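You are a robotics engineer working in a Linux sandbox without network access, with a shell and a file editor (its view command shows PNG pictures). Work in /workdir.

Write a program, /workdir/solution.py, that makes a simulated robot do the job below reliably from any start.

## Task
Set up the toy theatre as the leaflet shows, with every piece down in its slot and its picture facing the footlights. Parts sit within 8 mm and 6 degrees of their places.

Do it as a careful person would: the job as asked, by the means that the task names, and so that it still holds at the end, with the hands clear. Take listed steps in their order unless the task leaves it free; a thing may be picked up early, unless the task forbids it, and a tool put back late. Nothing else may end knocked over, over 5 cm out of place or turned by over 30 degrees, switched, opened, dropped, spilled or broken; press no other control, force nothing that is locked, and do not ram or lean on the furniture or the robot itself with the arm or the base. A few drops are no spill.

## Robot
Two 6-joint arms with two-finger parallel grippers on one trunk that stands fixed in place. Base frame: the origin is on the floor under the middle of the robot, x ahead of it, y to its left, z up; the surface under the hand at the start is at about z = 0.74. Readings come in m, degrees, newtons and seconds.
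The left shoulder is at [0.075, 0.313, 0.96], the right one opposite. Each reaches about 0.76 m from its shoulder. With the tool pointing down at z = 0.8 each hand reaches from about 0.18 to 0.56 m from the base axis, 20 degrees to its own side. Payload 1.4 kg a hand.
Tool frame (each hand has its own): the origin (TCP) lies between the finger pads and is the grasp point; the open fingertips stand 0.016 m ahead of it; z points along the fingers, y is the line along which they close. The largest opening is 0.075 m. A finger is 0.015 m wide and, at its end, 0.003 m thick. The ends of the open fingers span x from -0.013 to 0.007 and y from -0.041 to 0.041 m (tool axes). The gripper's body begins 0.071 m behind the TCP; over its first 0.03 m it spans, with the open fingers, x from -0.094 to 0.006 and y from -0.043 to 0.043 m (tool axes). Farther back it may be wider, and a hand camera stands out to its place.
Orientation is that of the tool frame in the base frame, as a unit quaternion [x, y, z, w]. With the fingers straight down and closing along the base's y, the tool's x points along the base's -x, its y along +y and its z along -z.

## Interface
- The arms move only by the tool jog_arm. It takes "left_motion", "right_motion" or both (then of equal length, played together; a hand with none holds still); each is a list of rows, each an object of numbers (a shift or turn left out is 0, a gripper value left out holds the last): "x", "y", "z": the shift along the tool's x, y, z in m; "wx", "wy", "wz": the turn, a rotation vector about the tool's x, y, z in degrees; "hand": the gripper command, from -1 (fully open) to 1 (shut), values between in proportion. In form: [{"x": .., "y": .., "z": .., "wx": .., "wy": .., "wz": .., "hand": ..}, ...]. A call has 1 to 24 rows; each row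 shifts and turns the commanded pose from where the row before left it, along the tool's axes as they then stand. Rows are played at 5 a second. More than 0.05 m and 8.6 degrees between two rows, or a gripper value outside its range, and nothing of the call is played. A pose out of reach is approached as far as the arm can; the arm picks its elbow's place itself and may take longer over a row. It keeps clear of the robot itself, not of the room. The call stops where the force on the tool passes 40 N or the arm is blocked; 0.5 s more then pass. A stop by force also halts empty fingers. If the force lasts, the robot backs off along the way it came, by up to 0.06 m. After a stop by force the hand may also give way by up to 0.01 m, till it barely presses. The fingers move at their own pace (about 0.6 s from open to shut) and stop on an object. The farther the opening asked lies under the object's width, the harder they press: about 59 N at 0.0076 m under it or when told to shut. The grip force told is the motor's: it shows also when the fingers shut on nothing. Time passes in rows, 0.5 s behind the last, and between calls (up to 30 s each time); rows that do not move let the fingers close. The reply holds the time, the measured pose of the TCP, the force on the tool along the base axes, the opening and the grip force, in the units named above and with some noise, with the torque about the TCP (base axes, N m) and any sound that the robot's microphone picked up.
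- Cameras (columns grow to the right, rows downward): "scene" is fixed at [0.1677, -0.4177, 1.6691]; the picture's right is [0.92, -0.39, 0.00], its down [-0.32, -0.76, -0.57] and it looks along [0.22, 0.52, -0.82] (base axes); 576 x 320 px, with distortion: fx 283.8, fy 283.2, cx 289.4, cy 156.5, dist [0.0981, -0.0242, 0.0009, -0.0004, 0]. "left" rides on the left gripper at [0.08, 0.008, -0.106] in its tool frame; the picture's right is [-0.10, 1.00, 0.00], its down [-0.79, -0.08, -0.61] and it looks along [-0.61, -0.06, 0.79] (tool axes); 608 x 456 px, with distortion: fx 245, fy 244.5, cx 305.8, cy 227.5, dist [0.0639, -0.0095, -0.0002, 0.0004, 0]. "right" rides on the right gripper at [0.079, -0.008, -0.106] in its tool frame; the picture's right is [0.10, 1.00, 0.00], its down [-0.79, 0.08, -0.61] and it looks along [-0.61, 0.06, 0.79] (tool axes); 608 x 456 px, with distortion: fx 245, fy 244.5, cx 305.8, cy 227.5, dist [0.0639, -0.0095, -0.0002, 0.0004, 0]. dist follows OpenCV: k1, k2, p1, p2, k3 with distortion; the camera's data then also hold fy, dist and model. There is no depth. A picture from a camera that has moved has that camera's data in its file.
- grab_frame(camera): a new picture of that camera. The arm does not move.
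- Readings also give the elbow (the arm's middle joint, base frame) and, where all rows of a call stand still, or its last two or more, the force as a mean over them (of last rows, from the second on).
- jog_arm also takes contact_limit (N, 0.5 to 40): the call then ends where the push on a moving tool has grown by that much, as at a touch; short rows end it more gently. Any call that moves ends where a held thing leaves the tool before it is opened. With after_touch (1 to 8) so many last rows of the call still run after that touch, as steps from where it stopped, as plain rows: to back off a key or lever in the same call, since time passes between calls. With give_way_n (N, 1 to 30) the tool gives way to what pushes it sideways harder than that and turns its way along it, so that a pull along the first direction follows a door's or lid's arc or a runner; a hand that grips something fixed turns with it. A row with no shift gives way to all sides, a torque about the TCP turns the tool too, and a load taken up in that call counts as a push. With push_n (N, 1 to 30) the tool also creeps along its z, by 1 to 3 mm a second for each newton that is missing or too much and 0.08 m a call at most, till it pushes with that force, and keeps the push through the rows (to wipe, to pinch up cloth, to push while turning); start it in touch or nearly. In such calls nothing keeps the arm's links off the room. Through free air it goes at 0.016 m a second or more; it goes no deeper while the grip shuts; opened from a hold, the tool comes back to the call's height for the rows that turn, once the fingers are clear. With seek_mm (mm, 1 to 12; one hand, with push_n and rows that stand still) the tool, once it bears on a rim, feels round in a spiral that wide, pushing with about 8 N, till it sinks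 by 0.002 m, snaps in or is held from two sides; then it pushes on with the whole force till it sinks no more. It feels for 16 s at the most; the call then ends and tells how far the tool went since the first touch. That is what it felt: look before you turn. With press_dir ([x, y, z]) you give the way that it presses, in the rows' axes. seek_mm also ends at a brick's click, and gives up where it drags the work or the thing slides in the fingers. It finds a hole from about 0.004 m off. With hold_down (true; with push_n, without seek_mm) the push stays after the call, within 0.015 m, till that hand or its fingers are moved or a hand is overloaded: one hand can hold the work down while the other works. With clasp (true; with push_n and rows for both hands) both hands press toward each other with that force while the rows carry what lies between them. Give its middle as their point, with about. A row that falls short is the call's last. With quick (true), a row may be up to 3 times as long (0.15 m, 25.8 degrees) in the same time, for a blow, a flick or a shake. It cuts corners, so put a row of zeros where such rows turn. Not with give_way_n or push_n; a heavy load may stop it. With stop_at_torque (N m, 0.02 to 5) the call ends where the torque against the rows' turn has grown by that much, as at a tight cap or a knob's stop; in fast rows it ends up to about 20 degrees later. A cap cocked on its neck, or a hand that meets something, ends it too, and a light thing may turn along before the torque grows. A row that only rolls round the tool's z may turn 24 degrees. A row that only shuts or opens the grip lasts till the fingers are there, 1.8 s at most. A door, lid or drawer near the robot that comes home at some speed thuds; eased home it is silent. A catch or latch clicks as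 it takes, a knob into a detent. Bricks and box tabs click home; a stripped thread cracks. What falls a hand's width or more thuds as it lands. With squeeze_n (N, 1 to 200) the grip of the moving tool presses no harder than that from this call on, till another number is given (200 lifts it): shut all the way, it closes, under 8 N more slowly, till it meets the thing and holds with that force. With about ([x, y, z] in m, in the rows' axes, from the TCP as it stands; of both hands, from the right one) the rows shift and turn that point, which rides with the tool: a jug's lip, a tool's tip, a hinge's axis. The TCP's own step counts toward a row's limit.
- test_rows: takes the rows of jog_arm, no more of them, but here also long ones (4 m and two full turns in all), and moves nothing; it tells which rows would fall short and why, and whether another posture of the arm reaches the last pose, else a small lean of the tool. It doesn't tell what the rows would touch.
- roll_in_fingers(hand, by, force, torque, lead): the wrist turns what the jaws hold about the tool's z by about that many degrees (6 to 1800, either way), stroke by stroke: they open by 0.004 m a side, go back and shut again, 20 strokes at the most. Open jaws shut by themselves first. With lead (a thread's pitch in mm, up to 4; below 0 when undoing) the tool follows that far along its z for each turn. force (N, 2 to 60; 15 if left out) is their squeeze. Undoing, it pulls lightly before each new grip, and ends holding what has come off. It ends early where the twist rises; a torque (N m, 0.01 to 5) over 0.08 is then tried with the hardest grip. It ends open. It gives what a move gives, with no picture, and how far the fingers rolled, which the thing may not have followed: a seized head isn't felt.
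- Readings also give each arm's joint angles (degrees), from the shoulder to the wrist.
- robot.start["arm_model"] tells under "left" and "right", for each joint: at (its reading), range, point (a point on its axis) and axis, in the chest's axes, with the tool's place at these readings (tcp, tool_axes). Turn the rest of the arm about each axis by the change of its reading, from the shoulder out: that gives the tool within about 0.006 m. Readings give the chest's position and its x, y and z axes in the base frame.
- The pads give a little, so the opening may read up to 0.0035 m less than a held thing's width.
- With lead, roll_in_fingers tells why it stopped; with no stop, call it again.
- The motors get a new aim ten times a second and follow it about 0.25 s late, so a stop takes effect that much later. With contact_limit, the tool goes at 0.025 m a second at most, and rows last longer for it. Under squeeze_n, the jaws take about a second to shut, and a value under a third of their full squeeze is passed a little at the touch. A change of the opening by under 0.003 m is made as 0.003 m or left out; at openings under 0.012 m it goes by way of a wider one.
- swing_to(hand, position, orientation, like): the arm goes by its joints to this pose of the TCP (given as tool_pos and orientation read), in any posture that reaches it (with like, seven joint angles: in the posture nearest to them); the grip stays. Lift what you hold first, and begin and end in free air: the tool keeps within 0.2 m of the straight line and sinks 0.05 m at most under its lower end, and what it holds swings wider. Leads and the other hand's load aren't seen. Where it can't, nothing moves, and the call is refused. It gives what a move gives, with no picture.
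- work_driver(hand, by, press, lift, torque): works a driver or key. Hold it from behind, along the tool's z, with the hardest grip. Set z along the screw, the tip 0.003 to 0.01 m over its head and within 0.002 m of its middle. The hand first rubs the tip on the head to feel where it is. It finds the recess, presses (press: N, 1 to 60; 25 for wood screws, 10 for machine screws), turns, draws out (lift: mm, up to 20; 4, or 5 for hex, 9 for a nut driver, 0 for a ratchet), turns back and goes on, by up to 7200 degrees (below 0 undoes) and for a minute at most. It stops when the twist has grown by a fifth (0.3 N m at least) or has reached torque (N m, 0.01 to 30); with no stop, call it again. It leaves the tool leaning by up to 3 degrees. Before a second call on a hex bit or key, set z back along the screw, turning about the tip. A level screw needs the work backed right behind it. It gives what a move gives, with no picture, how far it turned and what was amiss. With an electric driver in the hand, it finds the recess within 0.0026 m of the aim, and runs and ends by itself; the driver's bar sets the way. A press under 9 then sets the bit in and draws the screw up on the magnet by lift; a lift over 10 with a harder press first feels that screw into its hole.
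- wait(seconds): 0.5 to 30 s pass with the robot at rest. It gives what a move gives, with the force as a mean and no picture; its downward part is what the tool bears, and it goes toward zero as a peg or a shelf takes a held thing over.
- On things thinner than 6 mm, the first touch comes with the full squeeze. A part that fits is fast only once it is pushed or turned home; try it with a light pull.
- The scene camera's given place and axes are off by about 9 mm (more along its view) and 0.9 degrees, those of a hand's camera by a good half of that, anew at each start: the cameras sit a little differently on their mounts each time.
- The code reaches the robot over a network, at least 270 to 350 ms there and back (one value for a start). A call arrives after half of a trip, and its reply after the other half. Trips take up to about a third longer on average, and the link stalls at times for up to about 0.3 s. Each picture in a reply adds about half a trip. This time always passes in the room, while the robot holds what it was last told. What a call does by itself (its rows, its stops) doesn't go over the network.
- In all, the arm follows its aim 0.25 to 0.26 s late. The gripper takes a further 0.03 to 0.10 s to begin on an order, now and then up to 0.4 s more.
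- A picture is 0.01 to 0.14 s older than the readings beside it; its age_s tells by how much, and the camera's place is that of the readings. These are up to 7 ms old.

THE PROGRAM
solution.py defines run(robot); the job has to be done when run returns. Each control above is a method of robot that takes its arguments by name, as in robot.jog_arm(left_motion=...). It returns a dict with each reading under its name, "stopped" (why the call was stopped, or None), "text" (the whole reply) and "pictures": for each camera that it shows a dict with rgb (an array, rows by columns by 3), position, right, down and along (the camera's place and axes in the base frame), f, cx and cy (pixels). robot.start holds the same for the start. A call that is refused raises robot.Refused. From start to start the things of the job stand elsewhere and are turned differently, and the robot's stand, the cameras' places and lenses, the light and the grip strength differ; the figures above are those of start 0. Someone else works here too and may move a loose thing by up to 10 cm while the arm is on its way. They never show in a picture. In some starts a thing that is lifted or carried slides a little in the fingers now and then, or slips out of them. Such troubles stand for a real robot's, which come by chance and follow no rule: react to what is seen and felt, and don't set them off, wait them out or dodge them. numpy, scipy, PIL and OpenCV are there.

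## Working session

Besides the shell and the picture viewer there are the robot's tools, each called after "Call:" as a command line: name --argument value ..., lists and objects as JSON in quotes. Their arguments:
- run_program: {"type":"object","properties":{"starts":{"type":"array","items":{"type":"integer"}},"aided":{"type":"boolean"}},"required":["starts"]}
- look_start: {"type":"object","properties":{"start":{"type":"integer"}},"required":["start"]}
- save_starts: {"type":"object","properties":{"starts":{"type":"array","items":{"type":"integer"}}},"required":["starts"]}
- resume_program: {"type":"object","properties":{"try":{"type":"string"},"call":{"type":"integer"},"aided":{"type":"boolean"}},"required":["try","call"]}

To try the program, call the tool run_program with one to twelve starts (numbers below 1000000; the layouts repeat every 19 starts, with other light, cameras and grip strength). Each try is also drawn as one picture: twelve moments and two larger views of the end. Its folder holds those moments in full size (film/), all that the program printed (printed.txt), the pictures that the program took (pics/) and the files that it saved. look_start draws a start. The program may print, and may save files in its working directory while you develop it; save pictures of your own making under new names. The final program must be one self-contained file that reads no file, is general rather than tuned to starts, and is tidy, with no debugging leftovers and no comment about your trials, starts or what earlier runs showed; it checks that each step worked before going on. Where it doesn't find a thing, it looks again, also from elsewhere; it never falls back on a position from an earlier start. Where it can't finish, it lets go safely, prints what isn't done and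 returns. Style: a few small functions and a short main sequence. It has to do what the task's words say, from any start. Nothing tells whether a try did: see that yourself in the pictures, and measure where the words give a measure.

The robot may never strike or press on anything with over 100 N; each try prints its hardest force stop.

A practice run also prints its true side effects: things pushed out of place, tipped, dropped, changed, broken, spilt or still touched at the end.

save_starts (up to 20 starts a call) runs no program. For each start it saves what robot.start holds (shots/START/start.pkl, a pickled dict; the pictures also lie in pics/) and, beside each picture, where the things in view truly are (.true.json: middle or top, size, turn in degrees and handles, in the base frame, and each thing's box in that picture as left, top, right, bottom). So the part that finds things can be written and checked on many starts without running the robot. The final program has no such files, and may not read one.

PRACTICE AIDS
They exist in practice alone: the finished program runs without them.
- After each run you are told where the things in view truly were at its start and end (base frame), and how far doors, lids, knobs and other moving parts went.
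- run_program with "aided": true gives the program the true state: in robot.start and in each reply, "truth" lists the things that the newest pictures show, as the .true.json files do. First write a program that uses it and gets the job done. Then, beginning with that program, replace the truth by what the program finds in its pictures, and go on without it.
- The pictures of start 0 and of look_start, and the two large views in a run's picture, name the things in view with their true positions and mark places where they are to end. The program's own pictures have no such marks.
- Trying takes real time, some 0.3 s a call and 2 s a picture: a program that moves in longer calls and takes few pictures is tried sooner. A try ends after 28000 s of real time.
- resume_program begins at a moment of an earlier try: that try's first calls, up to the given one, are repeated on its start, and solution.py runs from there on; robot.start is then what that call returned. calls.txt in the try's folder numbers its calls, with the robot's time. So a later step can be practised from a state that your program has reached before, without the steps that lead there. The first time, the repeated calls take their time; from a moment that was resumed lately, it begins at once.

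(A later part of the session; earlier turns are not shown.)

View /workdir/runs/022_start45/film.png

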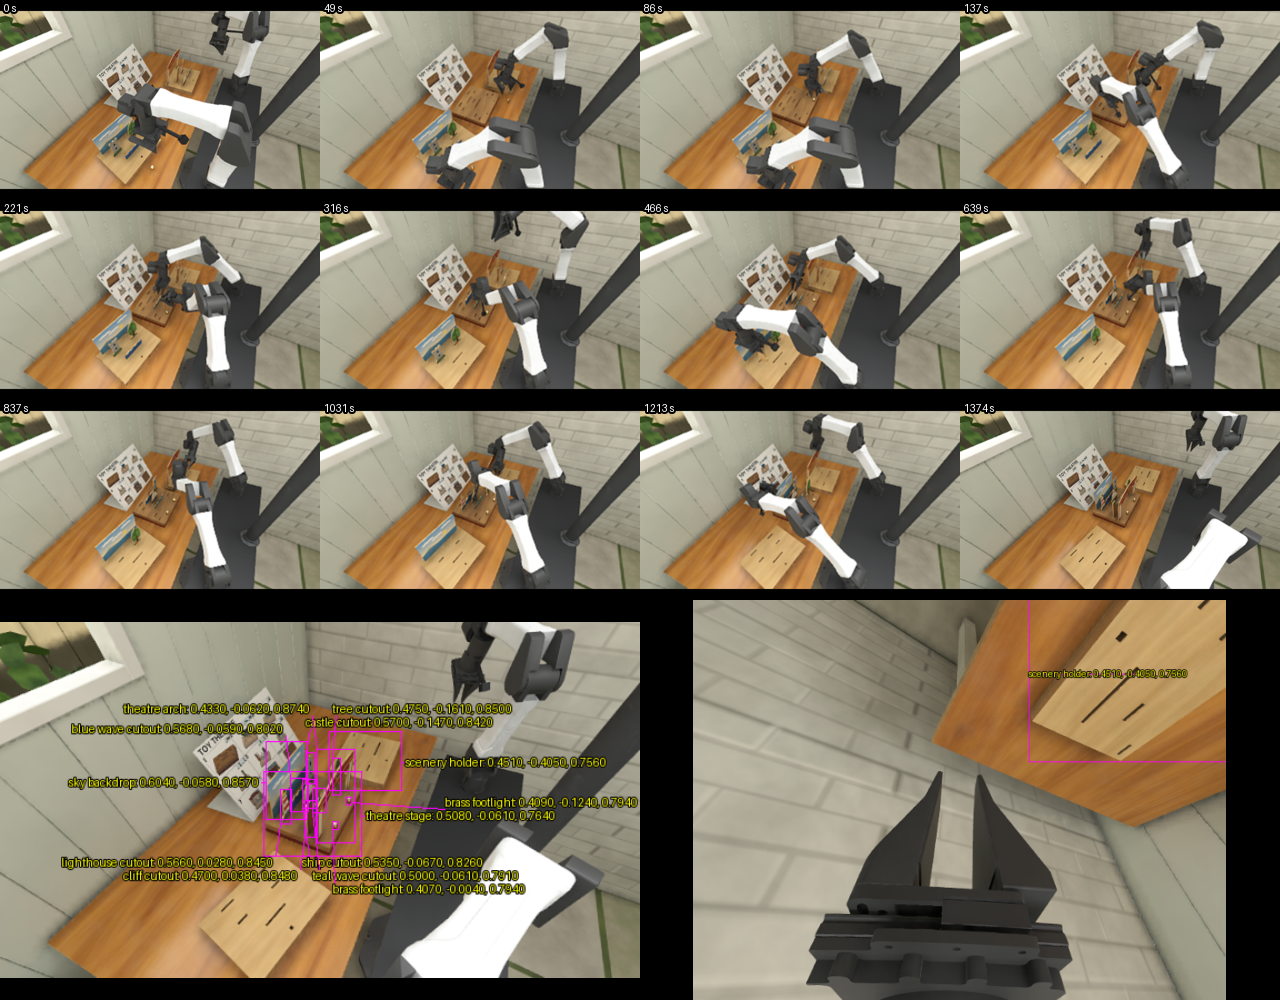

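```bash
cd /workdir && cp -r src tmp/src_022 && cat src/00_head.py && cut -c1-170 src/10_things.py | awk 'NR<=256' | grep -v '^    *"[A-Za-z0-9+/=]\{60,\}' | head -260
```

```text
"""Sets up the toy theatre: finds the boards, then seats every part in the order of the leaflet.

Lengths are in metres and angles in radians; only the drawings of the things are in millimetres.
"""
from contextlib import contextmanager, suppress
from functools import cached_property
from itertools import permutations, product
from types import SimpleNamespace

import cv2
import numpy as np
from scipy.spatial.distance import cdist
from scipy.spatial.transform import Rotation

MM = 0.001
DEG = np.pi / 180
UP = np.array([0.0, 0.0, 1.0])
RNG = np.random.default_rng(1)


# ---------------------------------------------------------------- poses

def rigid(shift=(0, 0, 0), turn=(0, 0, 0)):
    pose = np.eye(4)
    pose[:3, :3] = cv2.Rodrigues(np.array(turn, float))[0]
    pose[:3, 3] = shift
    return pose


def inverse(pose):
    return np.linalg.inv(pose)


def carried(pose, points):
    return points @ pose[:3, :3].T + pose[:3, 3]


def twist_between(a, b):
    """Shift and turn from pose a to pose b, in the axes of a."""
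    step = inverse(a) @ b
    return np.r_[step[:3, 3], Rotation.from_matrix(step[:3, :3]).as_rotvec()]


def adjoint(pose):
    """Takes a twist in the axes of the pose to the outer axes."""
    out = np.zeros((6, 6))
    out[:3, :3] = out[3:, 3:] = pose[:3, :3]
    out[:3, 3:] = np.cross(pose[:3, 3], pose[:3, :3].T).T
    return out


def carried_twists(twists, point):
    """How a point moves with each of the twists (columns)."""
    return twists[:3] + np.cross(twists[3:].T, point).T


def norm(vectors):
    return np.sqrt((vectors * vectors).sum(-1))


def unit(vectors):
    return vectors / np.maximum(norm(vectors), 1e-12)[..., None]


def spread(shift_mm, turn_deg):
    """Standard deviations of a twist."""
    return np.r_[np.ones(3) * MM * shift_mm, np.ones(3) * DEG * turn_deg]


def sliding(shift_mm, turn_deg):
    """The same for a thing that stays level."""
    return spread([shift_mm, shift_mm, 0], [0, 0, turn_deg])


# ---------------------------------------------------------------- drawings of the things

COLOURS = dict(
    outside=(0, 0, 0), unknown=(0, 0, 0), table=(198, 130, 62), pine=(200, 160, 100), pine_side=(147, 105, 60), oak=(188, 140, 86),
    oak_side=(104, 60, 28), hole=(64, 40, 20), ply=(190, 148, 90), ply_rim=(199, 158, 97), finger=(45, 42, 40),
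    brass=(140, 88, 18), brass_top=(170, 135, 45), bulb=(195, 180, 135), paper=(220, 210, 190),
    blue=(48, 68, 92), teal=(48, 94, 78), green=(73, 98, 42), olive=(102, 79, 37), brown=(130, 80, 38), bark=(73, 49, 23),
    grey=(134, 120, 96), slate=(74, 65, 49), black=(55, 37, 26), red=(133, 40, 31), gold=(176, 130, 52),
    white=(204, 190, 160), cream=(203, 180, 136), sea=(63, 89, 91), hill=(106, 110, 88), sun=(209, 173, 78),
    cloud=(212, 200, 173), haze=(187, 168, 132), mist=(159, 161, 144), air=(119, 143, 151))
BLENDING = ('haze', 'mist', 'air')
INK = {name: i for i, name in enumerate(COLOURS)}
PALETTE = np.array(list(COLOURS.values()), np.float32)
UNPAINTED = [INK[name] for name in ('table', 'pine', 'pine_side', 'oak', 'ply', 'ply_rim', 'brass', 'brass_top')]
TABLE_Z = 0.74
TAB_DEPTH = 22
SLOT_WIDTH = 5.6


def box(left, right, low, high):
    return [(left, low), (right, low), (right, high), (left, high)]


def mirrored(half):
    return half + [(-x, y) for x, y in half[::-1] if x]


def oval(x, y, half_width, half_height):
    angles = np.arange(24) * np.pi / 12
    return list(zip(x + half_width * np.cos(angles), y + half_height * np.sin(angles)))


def waves(count, half_width, height):
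    steps = np.arange(4 * count + 1)
    crest = zip(half_width * (1 - steps / (2 * count)), height - 8.5 * np.abs(np.sin(np.pi * steps / 4)))
    return [(half_width, 0), *crest, (-half_width, 0)]


def bands(*tops_and_inks):
    """Level stripes of paint, from the bottom up."""
    tops = [0, *tops_and_inks[::2]]
    return [(ink, box(-200, 200, low, high)) for low, high, ink in zip(tops, tops[1:], tops_and_inks[1::2])]


def along_lines(starts, ends, step=0.001):
    """Evenly spaced points on straight lines, and the direction of each."""
    counts = np.maximum(np.round(norm(ends - starts) / step).astype(int), 1)
    line = np.repeat(np.arange(len(starts)), counts)
    part = np.concatenate([(np.arange(n) + 0.5) / n for n in counts])
    return starts[line] + part[:, None] * (ends - starts)[line], unit(ends - starts)[line]


def outside_both(a, b):
    """Distance from a corner, given the distances from its two square sides."""
    return np.hypot(np.maximum(a, 0), np.maximum(b, 0)) + np.minimum(np.maximum(a, b), 0)


class Shape:
    """An outline in x and y, drawn out along z from `back` to `front`, with paint on its front."""
    CELL = 0.25 * MM

    def __init__(self, outline, back, front, ground, rim, paint=()):
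        self.outline = np.array(outline, float) * MM
        self.back, self.front, self.ground, self.rim = back * MM, front * MM, INK[ground], INK[rim]
        self.low = np.r_[self.outline.min(0), self.back]
        self.high = np.r_[self.outline.max(0), self.front]
        self.origin = self.low[:2] - 0.03
        self.picture = np.zeros(((self.high[:2] + 0.03 - self.origin) / self.CELL).astype(int)[::-1], np.uint8)
        self._fill(self.outline, self.ground)
        inside = (self.picture > 0).astype(np.uint8)
        patches = [np.array(patch, float) * MM for _, patch in paint]
        for (ink, _), patch in zip(paint, patches):
            self._fill(patch, INK[ink])
        self.picture *= inside
        self.middle = np.r_[self.origin + self.CELL * np.argwhere(inside).mean(0)[::-1], (self.back + self.front) / 2]
        self.field = self.CELL * (cv2.distanceTransform(1 - inside, cv2.DIST_L2, 5) - cv2.distanceTransform(inside, cv2.DIST_L2, 5))
        self.edge_points, self.edge_ways = self._edges([patch for (ink, _), patch in zip(paint, patches) if ink not in BLENDING])

    def _fill(self, polygon, ink):
        cells = ((polygon - self.origin) / self.CELL - 0.5) * 16
        cv2.fillPoly(self.picture, [np.round(cells).astype(np.int32)], ink, shift=4)

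    def _edges(self, patches):
        def at(polygon, z):
            return np.c_[polygon, np.full(len(polygon), z)]

        faces = [self.front] if self.front - self.back > 0.01 else [self.front, self.back]
        points, ways = along_lines(np.vstack([at(self.outline, z) for z in faces]), np.vstack([at(np.roll(self.outline, 1, 0), z) for z in faces]))
        for patch in patches:
            more, more_ways = along_lines(at(patch, self.front), at(np.roll(patch, 1, 0), self.front))
            keep = self.read(self.field, more) < -0.001
            points, ways = np.vstack([points, more[keep]]), np.vstack([ways, more_ways[keep]])
        _, first = np.unique(np.round(points / (0.2 * MM)), axis=0, return_index=True)
        first.sort()
        return points[first], ways[first]

    def read(self, raster, points):
        cells = ((points[..., :2] - self.origin) / self.CELL).astype(int)
        return raster[np.clip(cells[..., 1], 0, raster.shape[0] - 1), np.clip(cells[..., 0], 0, raster.shape[1] - 1)]

    def distance(self, points):
        """How far points (own axes) are from the shape; below zero inside it."""
        near = np.clip(points[..., :2], self.origin, self.high[:2] + 0.03)
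        aside = self.read(self.field, near) + 0.7 * norm(points[..., :2] - near)
        return outside_both(aside, np.maximum(points[..., 2] - self.front, self.back - points[..., 2]))

    def edges(self, eye):
        return self.edge_points, self.edge_ways

    def balls(self):
        ring = np.c_[self.outline, np.full(len(self.outline), (self.back + self.front) / 2)]
        points = along_lines(ring, np.roll(ring, 1, 0))[0][::9]
        return points, np.full(len(points), (self.front - self.back) / 2)

    def hit(self, eye, rays):
        """Where rays (own axes) first meet the shape: the multiple of each ray, and the ink there."""
        depth, ink = np.full(len(rays), np.inf), np.zeros(len(rays), int)
        rays = np.where(np.abs(rays) < 1e-9, 1e-9, rays)
        a, b = (self.low - eye) / rays, (self.high - eye) / rays
        near = np.flatnonzero(np.maximum(np.minimum(a, b).max(1), 0) <= np.maximum(a, b).min(1))
        rays = rays[near]
        start = self.outline - eye[:2]
        side = np.roll(self.outline, 1, 0) - self.outline
        slant = rays[:, :1] * side[:, 1] - rays[:, 1:2] * side[:, 0] + 1e-15
        reach = (start[:, 0] * side[:, 1] - start[:, 1] * side[:, 0]) / slant
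        part = (start[:, 0] * rays[:, 1:2] - start[:, 1] * rays[:, :1]) / slant
        z = eye[2] + reach * rays[:, 2:]
        to_rim = np.where((part >= 0) & (part <= 1) & (z >= self.back) & (z <= self.front) & (reach > 0), reach, np.inf).min(1)
        from_front = eye[2] > self.front
        to_face = ((self.front if from_front else self.back) - eye[2]) / rays[:, 2]
        face_ink = self.read(self.picture, eye + to_face[:, None] * rays)
        to_face[(face_ink == 0) | (to_face <= 0)] = np.inf
        depth[near] = np.minimum(to_rim, to_face)
        ink[near] = np.where(to_face < to_rim, face_ink if from_front else self.ground, self.rim)
        return depth, ink


class Lamp:
    """A footlight: a bulb on a barrel on a peg, all round the y axis."""
    PEG, PEG_RADIUS, BARREL, RADIUS, BULB, BULB_RADIUS = np.array([14, 3, 12.3, 9, 19, 7]) * MM
    low, high = np.array([-RADIUS, -PEG, -RADIUS]), np.array([RADIUS, BULB + BULB_RADIUS, RADIUS])
    middle = np.array([0, BARREL / 2, 0])

    def distances(self, points):
        out, y = np.hypot(points[..., 0], points[..., 2]), points[..., 1]
        return np.array([outside_both(out - self.PEG_RADIUS, np.maximum(y, -self.PEG - y)),
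                         outside_both(out - self.RADIUS, np.maximum(y - self.BARREL, -y)), np.hypot(out, y - self.BULB) - self.BULB_RADIUS])

    def distance(self, points):
        return self.distances(points).min(0)

    def balls(self):
        return np.outer([-11, -5, 6, 19], [0, MM, 0]), np.array([3, 3, 10, 7]) * MM

    def edges(self, eye):
        x, y, z = np.eye(3)
        side, angles = unit(np.cross(y, eye)), np.arange(25)[:, None] * np.pi / 12
        lines = [self.RADIUS * (np.cos(angles) * x + np.sin(angles) * z) + height * y for height in (0, self.BARREL)]
        lines += [self.BULB_RADIUS * (np.cos(angles) * side + np.sin(angles) * unit(np.cross(side, eye - self.BULB * y))) + self.BULB * y]
        lines += [sign * radius * side + np.outer([0, length], y) for sign in (-1, 1)
                  for radius, length in ((self.RADIUS, self.BARREL), (self.PEG_RADIUS, 2 * MM - self.PEG))]
        return along_lines(np.vstack([line[:-1] for line in lines]), np.vstack([line[1:] for line in lines]))

    def hit(self, eye, rays):
        depth, ink = np.full(len(rays), np.inf), np.zeros(len(rays), int)
        near = np.flatnonzero((norm(np.cross(unit(rays), eye)) < 0.028) & (rays @ eye < 0))
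        if len(near):
            ways, way = unit(rays[near]), np.full(len(near), norm(eye) - 0.028)
            for _ in range(24):
                points = eye + way[:, None] * ways
                distances = self.distances(points)
                way += distances.min(0)
            depth[near] = np.where(distances.min(0) < 0.1 * MM, way / norm(rays[near]), np.inf)
            ink[near] = np.select([distances.argmin(0) == 2, points[:, 1] > self.BARREL - 0.01 * MM], [INK['bulb'], INK['brass_top']], INK['brass'])
        return depth, ink


def cutout(figure, tabs, seat, stock, paint):
    """A piece of scenery. Tabs are (middle, length); seat is its place on the stage, stock its holder and place there."""
    outline = list(figure)
    for middle, length in tabs:
        tab = [(middle - x, y) for x, y in mirrored([(length / 2, 0), (length / 2, 4 - TAB_DEPTH), (length / 2 - 1.5, -TAB_DEPTH)])]
        foot = [i for i in range(len(outline)) if outline[i - 1][1] == outline[i][1] == 0 and outline[i - 1][0] < middle < outline[i][0]]
        outline[foot[0]:foot[0]] = tab
    return SimpleNamespace(shape=Shape(outline, -2.5, 2.5, 'ply', 'ply_rim', paint), tabs=tabs, seat=seat, stock=stock)


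ARCH = mirrored([(0, 133), (46, 139), (70, 127.5), (99, 118), (99, 0), (135, 0), (135, 170), (0, 194)])
CUTOUTS = {
    'teal wave': cutout(waves(5, 66, 29), [(0, 90)], (0, -8), ('right holder', 60, -30), bands(29, 'white') + [('teal', waves(5, 66, 26.2))]),
    'blue wave': cutout(waves(4, 58, 50), [(0, 70)], (0, 60), ('left holder', 0, -30), bands(50, 'white') + [('blue', waves(4, 58, 46.8))]),
    'ship': cutout([(30.5, 0), (45, 31), (33.5, 31), (20.5, 71), (7, 87), (7, 98), (-10.5, 98), (-10.5, 87), (-27, 71), (-35, 31), (-45, 31), (-35, 0)],
                   [(0, 36)], (5, 26), ('right holder', -70.6, -30),
                   bands(8, 'blue', 19.4, 'black', 25.2, 'gold', 31, 'black', 86.7, 'cream', 98, 'red')
                   + [('black', oval(x, 22.3, 1.7, 1.7)) for x in range(-28, 29, 8)]),
    'castle': cutout(mirrored([(27.5, 0), (26, 25), (19.5, 30), (19.5, 109), (23.5, 113), (23.5, 130), (12.5, 130), (12.5, 124), (5.5, 124), (5.5, 130)]),
                     [(0, 30)], (88, 60), ('left holder', -60, 30),
                     bands(29.7, 'green', 130, 'grey') + [('black', box(-4, 4, y, y + 15)) for y in (50, 90)]),
    'lighthouse': cutout(mirrored([(27, 0), (24, 22), (16, 29.5), (12, 104), (13.7, 104), (13.7, 108), (9, 108), (9, 122), (0, 136)]),
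                         [(0, 30)], (-88, 60), ('right holder', 60, 30),
                         bands(29.5, 'slate', 46, 'white', 62, 'red', 78, 'white', 94, 'red', 104, 'white', 108, 'black', 122, 'gold', 136, 'black')),
    'tree': cutout(mirrored([(26, 0), (24, 16), (7.5, 17.5), (6.5, 36), (24, 46), (28, 78), (25, 105), (17, 130), (0, 146)]),
                   [(0, 30)], (100, -36), ('left holder', 60, 30),
                   bands(16, 'olive', 146, 'green') + [('bark', mirrored([(8, 16), (7, 36), (0, 85)]))]),
    'cliff': cutout([(27, 0), (22, 28), (12.5, 55), (14, 80), (6.5, 105), (10, 128), (-1, 139), (-27, 142), (-27, 0)],
                    [(0, 30)], (-100, -36), ('right holder', -60, 30), bands(124.3, 'brown', 142, 'green')),
    'sky': cutout(mirrored([(115, 0), (115, 160)]), [(-60, 40), (60, 40)], (0, 96), ('left holder', 0, 90),
                  bands(51.5, 'sea', 90, 'haze', 125, 'mist', 160, 'air')
                  + [('hill', [(-112, 51.5), (-14, 51.5), (-70, 70)]), ('sun', oval(35.5, 85, 14.3, 14.3))]
                  + [('cloud', oval(x, y, 35, 8)) for x, y in ((-59.5, 126.5), (-9.5, 106.5), (55.5, 136.5))]),
    'arch': cutout(ARCH, [(-116.3, 24), (116.3, 24)], (0, -72), ('right holder', 0, 90),
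                   bands(194, 'gold') + [('red', mirrored([(0, 134.3), (46, 140.5), (70, 129), (100.5, 119.3), (100.5, 0), (136, 0), (136, 165.3), (0, 189)])),
                                         ('gold', box(-140, 140, 149.5, 156.5)), ('gold', oval(0, 172, 16, 11.3)), ('blue', oval(0, 172, 11, 7))]
                   + [patch for x in (-117, 117) for patch in (('cream', box(x - 12.5, x + 12.5, 17, 132)),
                                                               ('gold', box(x - 16.5, x + 16, 7, 17)), ('gold', box(x - 16.5, x + 16, 132, 141.5)))]),
}
LAMP, LAMPS, LAMP_SEATS, LAMP_STOCK = Lamp(), ('first footlight', 'second footlight'), [(-60, -100), (60, -100)], (0, -85)
HOLDERS = ('left holder', 'right holder')


def slots(cutouts_and_places):
    return [('hole', box(x + middle - (length + 1) / 2, x + middle + (length + 1) / 2, y - SLOT_WIDTH / 2, y + SLOT_WIDTH / 2))
            for piece, (x, y) in cutouts_and_places for middle, length in piece.tabs]


def sockets(places):
    return [('hole', box(x - 3.9, x + 3.9, y - 3.9, y + 3.9)) for x, y in places]


def holder(name):
    stock = [(piece, piece.stock[1:]) for piece in CUTOUTS.values() if piece.stock[0] == name]
    return Shape(box(-137.5, 137.5, -110, 110), -32, 0, 'pine', 'pine_side', slots(stock) + sockets([LAMP_STOCK]))


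BOARDS = {
    'stage': Shape(box(-140, 140, -117.5, 117.5), -48, 0, 'oak', 'oak_side',
                   slots((piece, piece.seat) for piece in CUTOUTS.values()) + sockets(LAMP_SEATS)),
    **{name: holder(name) for name in HOLDERS},
    'leaflet': Shape(box(-210, 210, 0, 300), -40, 0, 'paper', 'unknown',
                     [('brown', box(93, 176, 13, 84)), ('brown', [(-188, 214), (-93, 194), (-72, 240), (-165, 252)])]),
}
SHAPES = {**BOARDS, **{name: piece.shape for name, piece in CUTOUTS.items()}, **dict.fromkeys(LAMPS, LAMP)}
STAND = Shape(box(-200, 163, -435, 435), -65, 0, 'unknown', 'unknown'), rigid((0, 0, 0.86))
POLE = Shape(box(-130, 20, -60, 60), 0, 800, 'unknown', 'unknown'), rigid((0, 0, 0.86))


def board_pose(name, x, y, turn):
    place = rigid((x, y, TABLE_Z), (0, 0, turn))
    return place @ (rigid(turn=(61.5 * DEG, 0, 0)) if name == 'leaflet' else rigid((0, 0, -BOARDS[name].back)))


def standing(x, y):
    """Pose, on a board, of a part that stands at (x, y) mm with its picture to the board's front."""
    return rigid((x * MM, y * MM, 0), (np.pi / 2, 0, 0))
```

```bash
cd /workdir && cat src/20_arm.py src/30_scene.py
```

```text
# ---------------------------------------------------------------- the arms
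# Joint angles are counted so that both arms are alike: swing, shoulder, elbow, pitch, yaw and roll.

SIDES = {'left': 1, 'right': -1}
UPPER_ARM, FOREARM, FOREARM_KINK, WRIST = 0.264, 0.2522, 13.76 * DEG, 0.074
WRIST_TO_TCP = np.array([0.0444, 0, 0.1662])
JOINT_LOW = np.array([-110, -60, 28, -88, -84, -118]) * DEG
JOINT_HIGH = np.array([110, 118, 165, 88, 84, 118]) * DEG
OPEN = 0.075
LINK_BALLS = 12


def camera_mount(side):
    sign = SIDES[side]
    return rigid((0.0795, 0.0078 * sign, -0.1057), (0, 0, (90 + 5.59 * sign) * DEG)) @ rigid(turn=(-37.76 * DEG, 0, 0))


def finger_outlines(gap):
    """The two fingers as their own camera sees them, from the inner root round the tip to the outer root."""
    one = np.array([(-46, 2, -30.4), (-18.4, 0.4, 1.4), (-5.3, 0.3, 15.6), (4.5, 0.5, 16), (6.1, 2.7, 16.1), (5.9, 7.9, -11.5), (6.7, 23.1, -50.4)])
    one = one * MM + [0, gap / 2, 0]
    return one, (one * [1, -1, 1])[::-1]


def shoulder(side):
    return np.array([0.06, 0.3 * SIDES[side], 0.96])


def arm_geometry(side, q):
    """Tool pose, and a point on and the direction of each joint's axis. Takes many postures at once."""
    def leaning(angle):
        return ahead * np.sin(angle)[..., None] + UP * np.cos(angle)[..., None]

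    swing, lift, bend, pitch, yaw, roll = np.moveaxis(q, -1, 0)
    ahead = np.stack([np.cos(swing), np.sin(swing), 0 * swing], -1)
    across = np.cross(UP, ahead)
    root = shoulder(side) + 0 * ahead
    top = root + 0.02 * ahead
    elbow = top + UPPER_ARM * leaning(lift)
    wrist = elbow + FOREARM * leaning(lift + bend - FOREARM_KINK)
    link = leaning(lift + bend + pitch)
    centre = wrist + WRIST * link
    normal = np.cross(link, across)
    z = link * np.cos(yaw)[..., None] + across * np.sin(yaw)[..., None]
    x = -normal * np.cos(roll)[..., None] + np.cross(normal, z) * np.sin(roll)[..., None]
    pose = np.zeros(swing.shape + (4, 4))
    pose[..., :3, :] = np.stack([x, np.cross(z, x), z, centre + WRIST_TO_TCP[0] * x + WRIST_TO_TCP[2] * z], -1)
    pose[..., 3, 3] = 1
    return pose, np.stack([root, top, elbow, wrist, centre, centre], -2), np.stack([UP + 0 * x, across, across, across, normal, z], -2)


def tool_pose(side, q):
    return arm_geometry(side, q)[0]


def joint_angles(side, pose):
    """The posture that brings the tool to a pose. Takes many poses at once."""
    x, y, z, tcp = np.moveaxis(pose[..., :3, :], -1, 0)
    centre = tcp - WRIST_TO_TCP[0] * x - WRIST_TO_TCP[2] * z - shoulder(side)
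    swing = np.arctan2(centre[..., 1], centre[..., 0])
    ahead = np.stack([np.cos(swing), np.sin(swing), 0 * swing], -1)
    across = np.cross(UP, ahead)
    slope = np.arctan2((z * ahead).sum(-1), z[..., 2]) % (2 * np.pi)
    normal = np.cross(ahead * np.sin(slope)[..., None] + UP * np.cos(slope)[..., None], across)
    out = norm(centre[..., :2]) - 0.02 - WRIST * np.sin(slope)
    high = centre[..., 2] - WRIST * np.cos(slope)
    fold = np.arccos(np.clip((out ** 2 + high ** 2 - UPPER_ARM ** 2 - FOREARM ** 2) / (2 * UPPER_ARM * FOREARM), -1, 1))
    lift = np.arctan2(out, high) - np.arctan2(FOREARM * np.sin(fold), UPPER_ARM + FOREARM * np.cos(fold))
    bend = fold + FOREARM_KINK
    yaw = np.arcsin(np.clip((z * across).sum(-1), -1, 1))
    roll = np.arctan2((y * normal).sum(-1), -(x * normal).sum(-1))
    return np.stack([swing, lift, bend, slope - lift - bend, yaw, roll], -1)


def joint_room(q):
    """How far a posture is from the nearest joint limit, or from having the wrist over the shoulder."""
    lift, bend, pitch = q[..., 1], q[..., 2], q[..., 3]
    out = 0.02 + UPPER_ARM * np.sin(lift) + FOREARM * np.sin(lift + bend - FOREARM_KINK) + WRIST * np.sin(lift + bend + pitch)
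    return np.minimum(np.minimum(q - JOINT_LOW, JOINT_HIGH - q).min(-1), (out - 0.07) / 0.3)


def hand_balls(gap):
    """Balls (x, y, z, radius in the tool's axes) that fill the fingers, the gripper and its camera."""
    finger = [(13, 1.5, 3, (3.5, -0.5, -4.5)), (5, 2, 4, (3, -4, -10.5)), (-6, 3, 5, (2, -8, -19)), (-18, 5, 7, (0, -14, -27)),
              (-33, 8, 9.5, (-2, -20, -38)), (-52, 12, 13, (-6, -26, -46, -66))]
    balls = [(x, sign * (gap / 2 / MM + y), z, r) for z, y, r, xs in finger for x in xs for sign in (-1, 1)]
    balls += [(x, y, -82, 18) for x in (-9, -32, -56, -79) for y in (-34, 0, 34)]
    balls += [(-44, 0, z, 33) for z in (-110, -140, -170)]
    balls += [(x, 0, -122, 10) for x in (0, 20, 40, 60)] + [(92, 0, -120, 22)]
    return np.array(balls) * MM


def arm_balls(side, q, gap):
    """Centres (base axes) and radii of balls that fill the hand and the arm; the hand's come first."""
    pose, joints, axes = arm_geometry(side, q)
    hand = hand_balls(gap)
    top, elbow, wrist, centre = (joints[..., i, :] for i in (1, 2, 3, 4))
    links = [(centre + 0.055 * axes[..., 4, :], 0.035), (centre + 0.08 * axes[..., 4, :], 0.035), (wrist, 0.042), (elbow, 0.05)]
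    links += [(wrist + (elbow - wrist) * t, 0.038) for t in (0.2, 0.4, 0.6, 0.8)]
    links += [(elbow + (top - elbow) * t, 0.045) for t in (0.25, 0.5, 0.75, 1)]
    in_hand = hand[:, :3] @ np.swapaxes(pose[..., :3, :3], -1, -2) + pose[..., None, :3, 3]
    return np.concatenate([in_hand, np.stack([p for p, _ in links], -2)], -2), np.r_[hand[:, 3], [r for _, r in links]]


def read_posture(side, reading):
    sign, angles = SIDES[side], np.array(reading[side + '_joint angles'])
    pose = tool_pose(side, np.array([-sign * angles[0], angles[1], angles[3], angles[4], sign * (angles[5] - 90), -sign * angles[6]]) * DEG)
    pose[:3, 3] = reading[side + '_tool_pos']
    return joint_angles(side, pose)


def camera_pose(picture):
    return rigid(picture['position'], Rotation.from_matrix(np.c_[picture['right'], picture['down'], picture['along']]).as_rotvec())


# ---------------------------------------------------------------- what is known, and how well
# One Kalman filter holds the errors of the arms, of the cameras' mounts and of every thing's pose.

class Frame:
    """A pose relative to a parent frame. Its six errors are part of the scene's state."""

    def __init__(self, scene, parent, local, deviation, shape=None, name=None):
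        self.scene, self.parent, self.local, self.shape, self.name = scene, parent, local, shape, name
        self.part = scene.add(self, deviation)

    def pose(self):
        error = self.scene.error[self.part]
        own = self.local @ rigid(error[:3], error[3:])
        return own if self.parent is None else self.parent.pose() @ own

    def twists(self):
        """How the frame moves (twist in base axes) with each of the scene's errors."""
        out = np.zeros((6, len(self.scene.error))) if self.parent is None else self.parent.twists()
        out[:, self.part] = adjoint(self.pose())
        return out

    def absorb(self, error):
        self.local = self.local @ rigid(error[:3], error[3:])

    def doubt(self, deviation, axes=None):
        """Adds doubt along and about the frame's own axes, or those of another pose."""
        root = (np.eye(6) if axes is None else adjoint(inverse(self.pose()) @ axes)) * deviation
        self.scene.covariance[self.part, self.part] += root @ root.T

    def may_have_slid(self, shift_mm, turn_deg):
        """Adds doubt about where the frame is on the table, and how it is turned."""
        self.doubt(sliding(shift_mm, turn_deg), rigid(self.pose()[:3, 3]))

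    def put(self, parent, local, deviation):
        """Forgets the old pose and takes a new one."""
        self.parent, self.local = parent, local
        self.scene.covariance[self.part] = self.scene.covariance[:, self.part] = 0
        self.doubt(deviation)


class Linkage:
    """The true pose of a tool. The arm's foot and joints stand off their readings by fixed amounts and by some play."""
    OFFSET = np.array([0.6, 0.7, 0.7, 2.5, 1.5, 2.5]) * DEG
    PLAY = np.array([0.15, 0.15, 0.15, 0.25, 0.2, 0.2]) * DEG

    def __init__(self, scene, side, q):
        self.scene, self.side, self.q = scene, side, q
        self.foot = Frame(scene, None, np.eye(4), spread(np.array([14, 10, 4]), 0.2))
        self.part = scene.add(self, np.r_[self.OFFSET, self.PLAY])
        self.errors = np.zeros(12)
        scene.know(carried_twists(self.twists(), self.pose()[:3, 3]), np.zeros(3), 4 * MM)

    def offsets(self):
        errors = self.errors + self.scene.error[self.part]
        return errors[:6] + errors[6:]

    def pose(self):
        return self.foot.pose() @ tool_pose(self.side, self.q + self.offsets())

    def twists(self):
        _, points, axes = arm_geometry(self.side, self.q + self.offsets())
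        out = self.foot.twists()
        out[:, self.part] = np.tile(np.c_[np.cross(points, axes), axes].T, 2)
        return out

    def absorb(self, error):
        self.errors = self.errors + error

    def went_to(self, q):
        """The farther a joint goes, the less of its former play remains."""
        way = np.abs(q - self.q)
        kept = np.exp(-(way + 0.3 * way.max()) / (8 * DEG))
        fade = np.ones(len(self.scene.error))
        play = slice(self.part.start + 6, self.part.stop)
        fade[play] = kept
        self.scene.covariance *= np.outer(fade, fade)
        self.scene.covariance[play, play] += np.diag(self.PLAY ** 2 * (1 - kept ** 2))
        self.errors[6:] *= kept
        self.q = q


class Table:
    """The table stands square to the robot, with a wall behind it and one on its right. It is where pictures show most of its colour."""
    HALF, STEP = np.array([0.35, 0.65]), 0.02
    XS, YS = np.arange(0.01, 1.1, STEP), np.arange(-0.89, 1, STEP)
    GRID = np.array(list(product(XS, YS, [TABLE_Z])))

    def __init__(self):
        self.middle, self.votes = np.array([0.5, 0.15]), np.zeros((len(self.XS), len(self.YS)))

    def learn(self, view):
        warmth = pick(view.tones, view.spots(self.GRID))[:, 0, 1:].sum(1)
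        self.votes += (view.in_sight(self.GRID) * np.sign(warmth - 0.55)).reshape(self.votes.shape)
        xs, ys = np.arange(0.42, 0.63, 0.01), np.arange(0.2, -0.15, -0.01)
        rows, columns = (np.clip((half - np.abs(line - middles[:, None])) / self.STEP + 0.5, 0, 1)
                         for half, line, middles in zip(self.HALF, (self.XS, self.YS), (xs, ys)))
        self.middle = np.array(list(product(xs, ys)))[np.argmax(rows @ self.votes @ columns.T)]

    def beyond(self, points):
        """How far points are outside the table's edge; below zero within it."""
        return (np.abs(points[..., :2] - self.middle) - self.HALF).max(-1)

    def within_reach(self):
        """Which spots of the grid are places on the table that a hand may get to."""
        return (self.beyond(self.GRID) < -0.01) & (cdist(self.GRID, [shoulder(side) for side in SIDES]).min(1) < 0.68)

    def room(self):
        """The lowest and the highest corner of the free space over the table."""
        return np.array([-0.2, self.middle[1] - self.HALF[1] - 0.085, TABLE_Z]), np.array([self.middle[0] + self.HALF[0], 0.85, 2])


class Scene:
    """All frames, and their joint uncertainty. `error` is a correction that is being tried and isn't absorbed yet."""

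    def __init__(self):
        self.frames, self.things, self.table = [], {}, Table()
        self.error, self.covariance = np.zeros(0), np.zeros((0, 0))

    def add(self, frame, deviation):
        first = len(self.error)
        self.frames.append(frame)
        self.error = np.r_[self.error, 0 * deviation]
        self.covariance = np.pad(self.covariance, (0, len(deviation)))
        self.covariance[first:, first:] = np.diag(deviation ** 2)
        return slice(first, len(self.error))

    def place(self, name, shape, parent, local, deviation):
        if name in self.things:
            self.things[name].put(parent, local, deviation)
        else:
            self.things[name] = Frame(self, parent, local, deviation, shape, name)
        return self.things[name]

    def state(self):
        return [(frame, frame.parent, frame.local) for frame in self.things.values()], len(self.frames), self.covariance.copy()

    def restore(self, state):
        """Takes back what was placed since the state was noted."""
        places, count, self.covariance = *state[:2], state[2].copy()
        self.things.clear()
        for frame, parent, local in places:
            self.things[frame.name], frame.parent, frame.local = frame, parent, local
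        self.frames, self.error = self.frames[:count], np.zeros(len(self.covariance))

    def with_riders(self, thing):
        return [thing] + [other for other in self.things.values() if other.parent is thing]

    def solve(self, slopes, misses, weights):
        """The correction that fits these measurements, taken at the present one, and the covariance that goes with it."""
        weighted = slopes.T * weights
        covariance = np.linalg.solve(np.eye(len(self.error)) + self.covariance @ (weighted @ slopes), self.covariance)
        return covariance @ (weighted @ (misses + slopes @ self.error)), (covariance + covariance.T) / 2

    def accept(self, error, covariance):
        for frame in self.frames:
            frame.absorb(error[frame.part])
        self.error, self.covariance = 0 * error, covariance

    def know(self, slopes, misses, deviation):
        self.accept(*self.solve(slopes, misses, np.ones(len(misses)) / deviation ** 2))

    def cast(self, eye, rays):
        """What rays (base axes) meet first: the multiple of each ray, and the ink there."""
        depth = (TABLE_Z - eye[2]) / np.minimum(rays[:, 2], -1e-6)
        ink = np.where(self.table.beyond(eye + depth[:, None] * rays) < 0, INK['table'], INK['unknown'])
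        for shape, pose in [(thing.shape, thing.pose()) for thing in self.things.values()] + [STAND]:
            back = inverse(pose)
            its_depth, its_ink = shape.hit(carried(back, eye), rays @ back[:3, :3].T)
            ink = np.where(its_depth < depth, its_ink, ink)
            depth = np.minimum(its_depth, depth)
        return depth, ink
```

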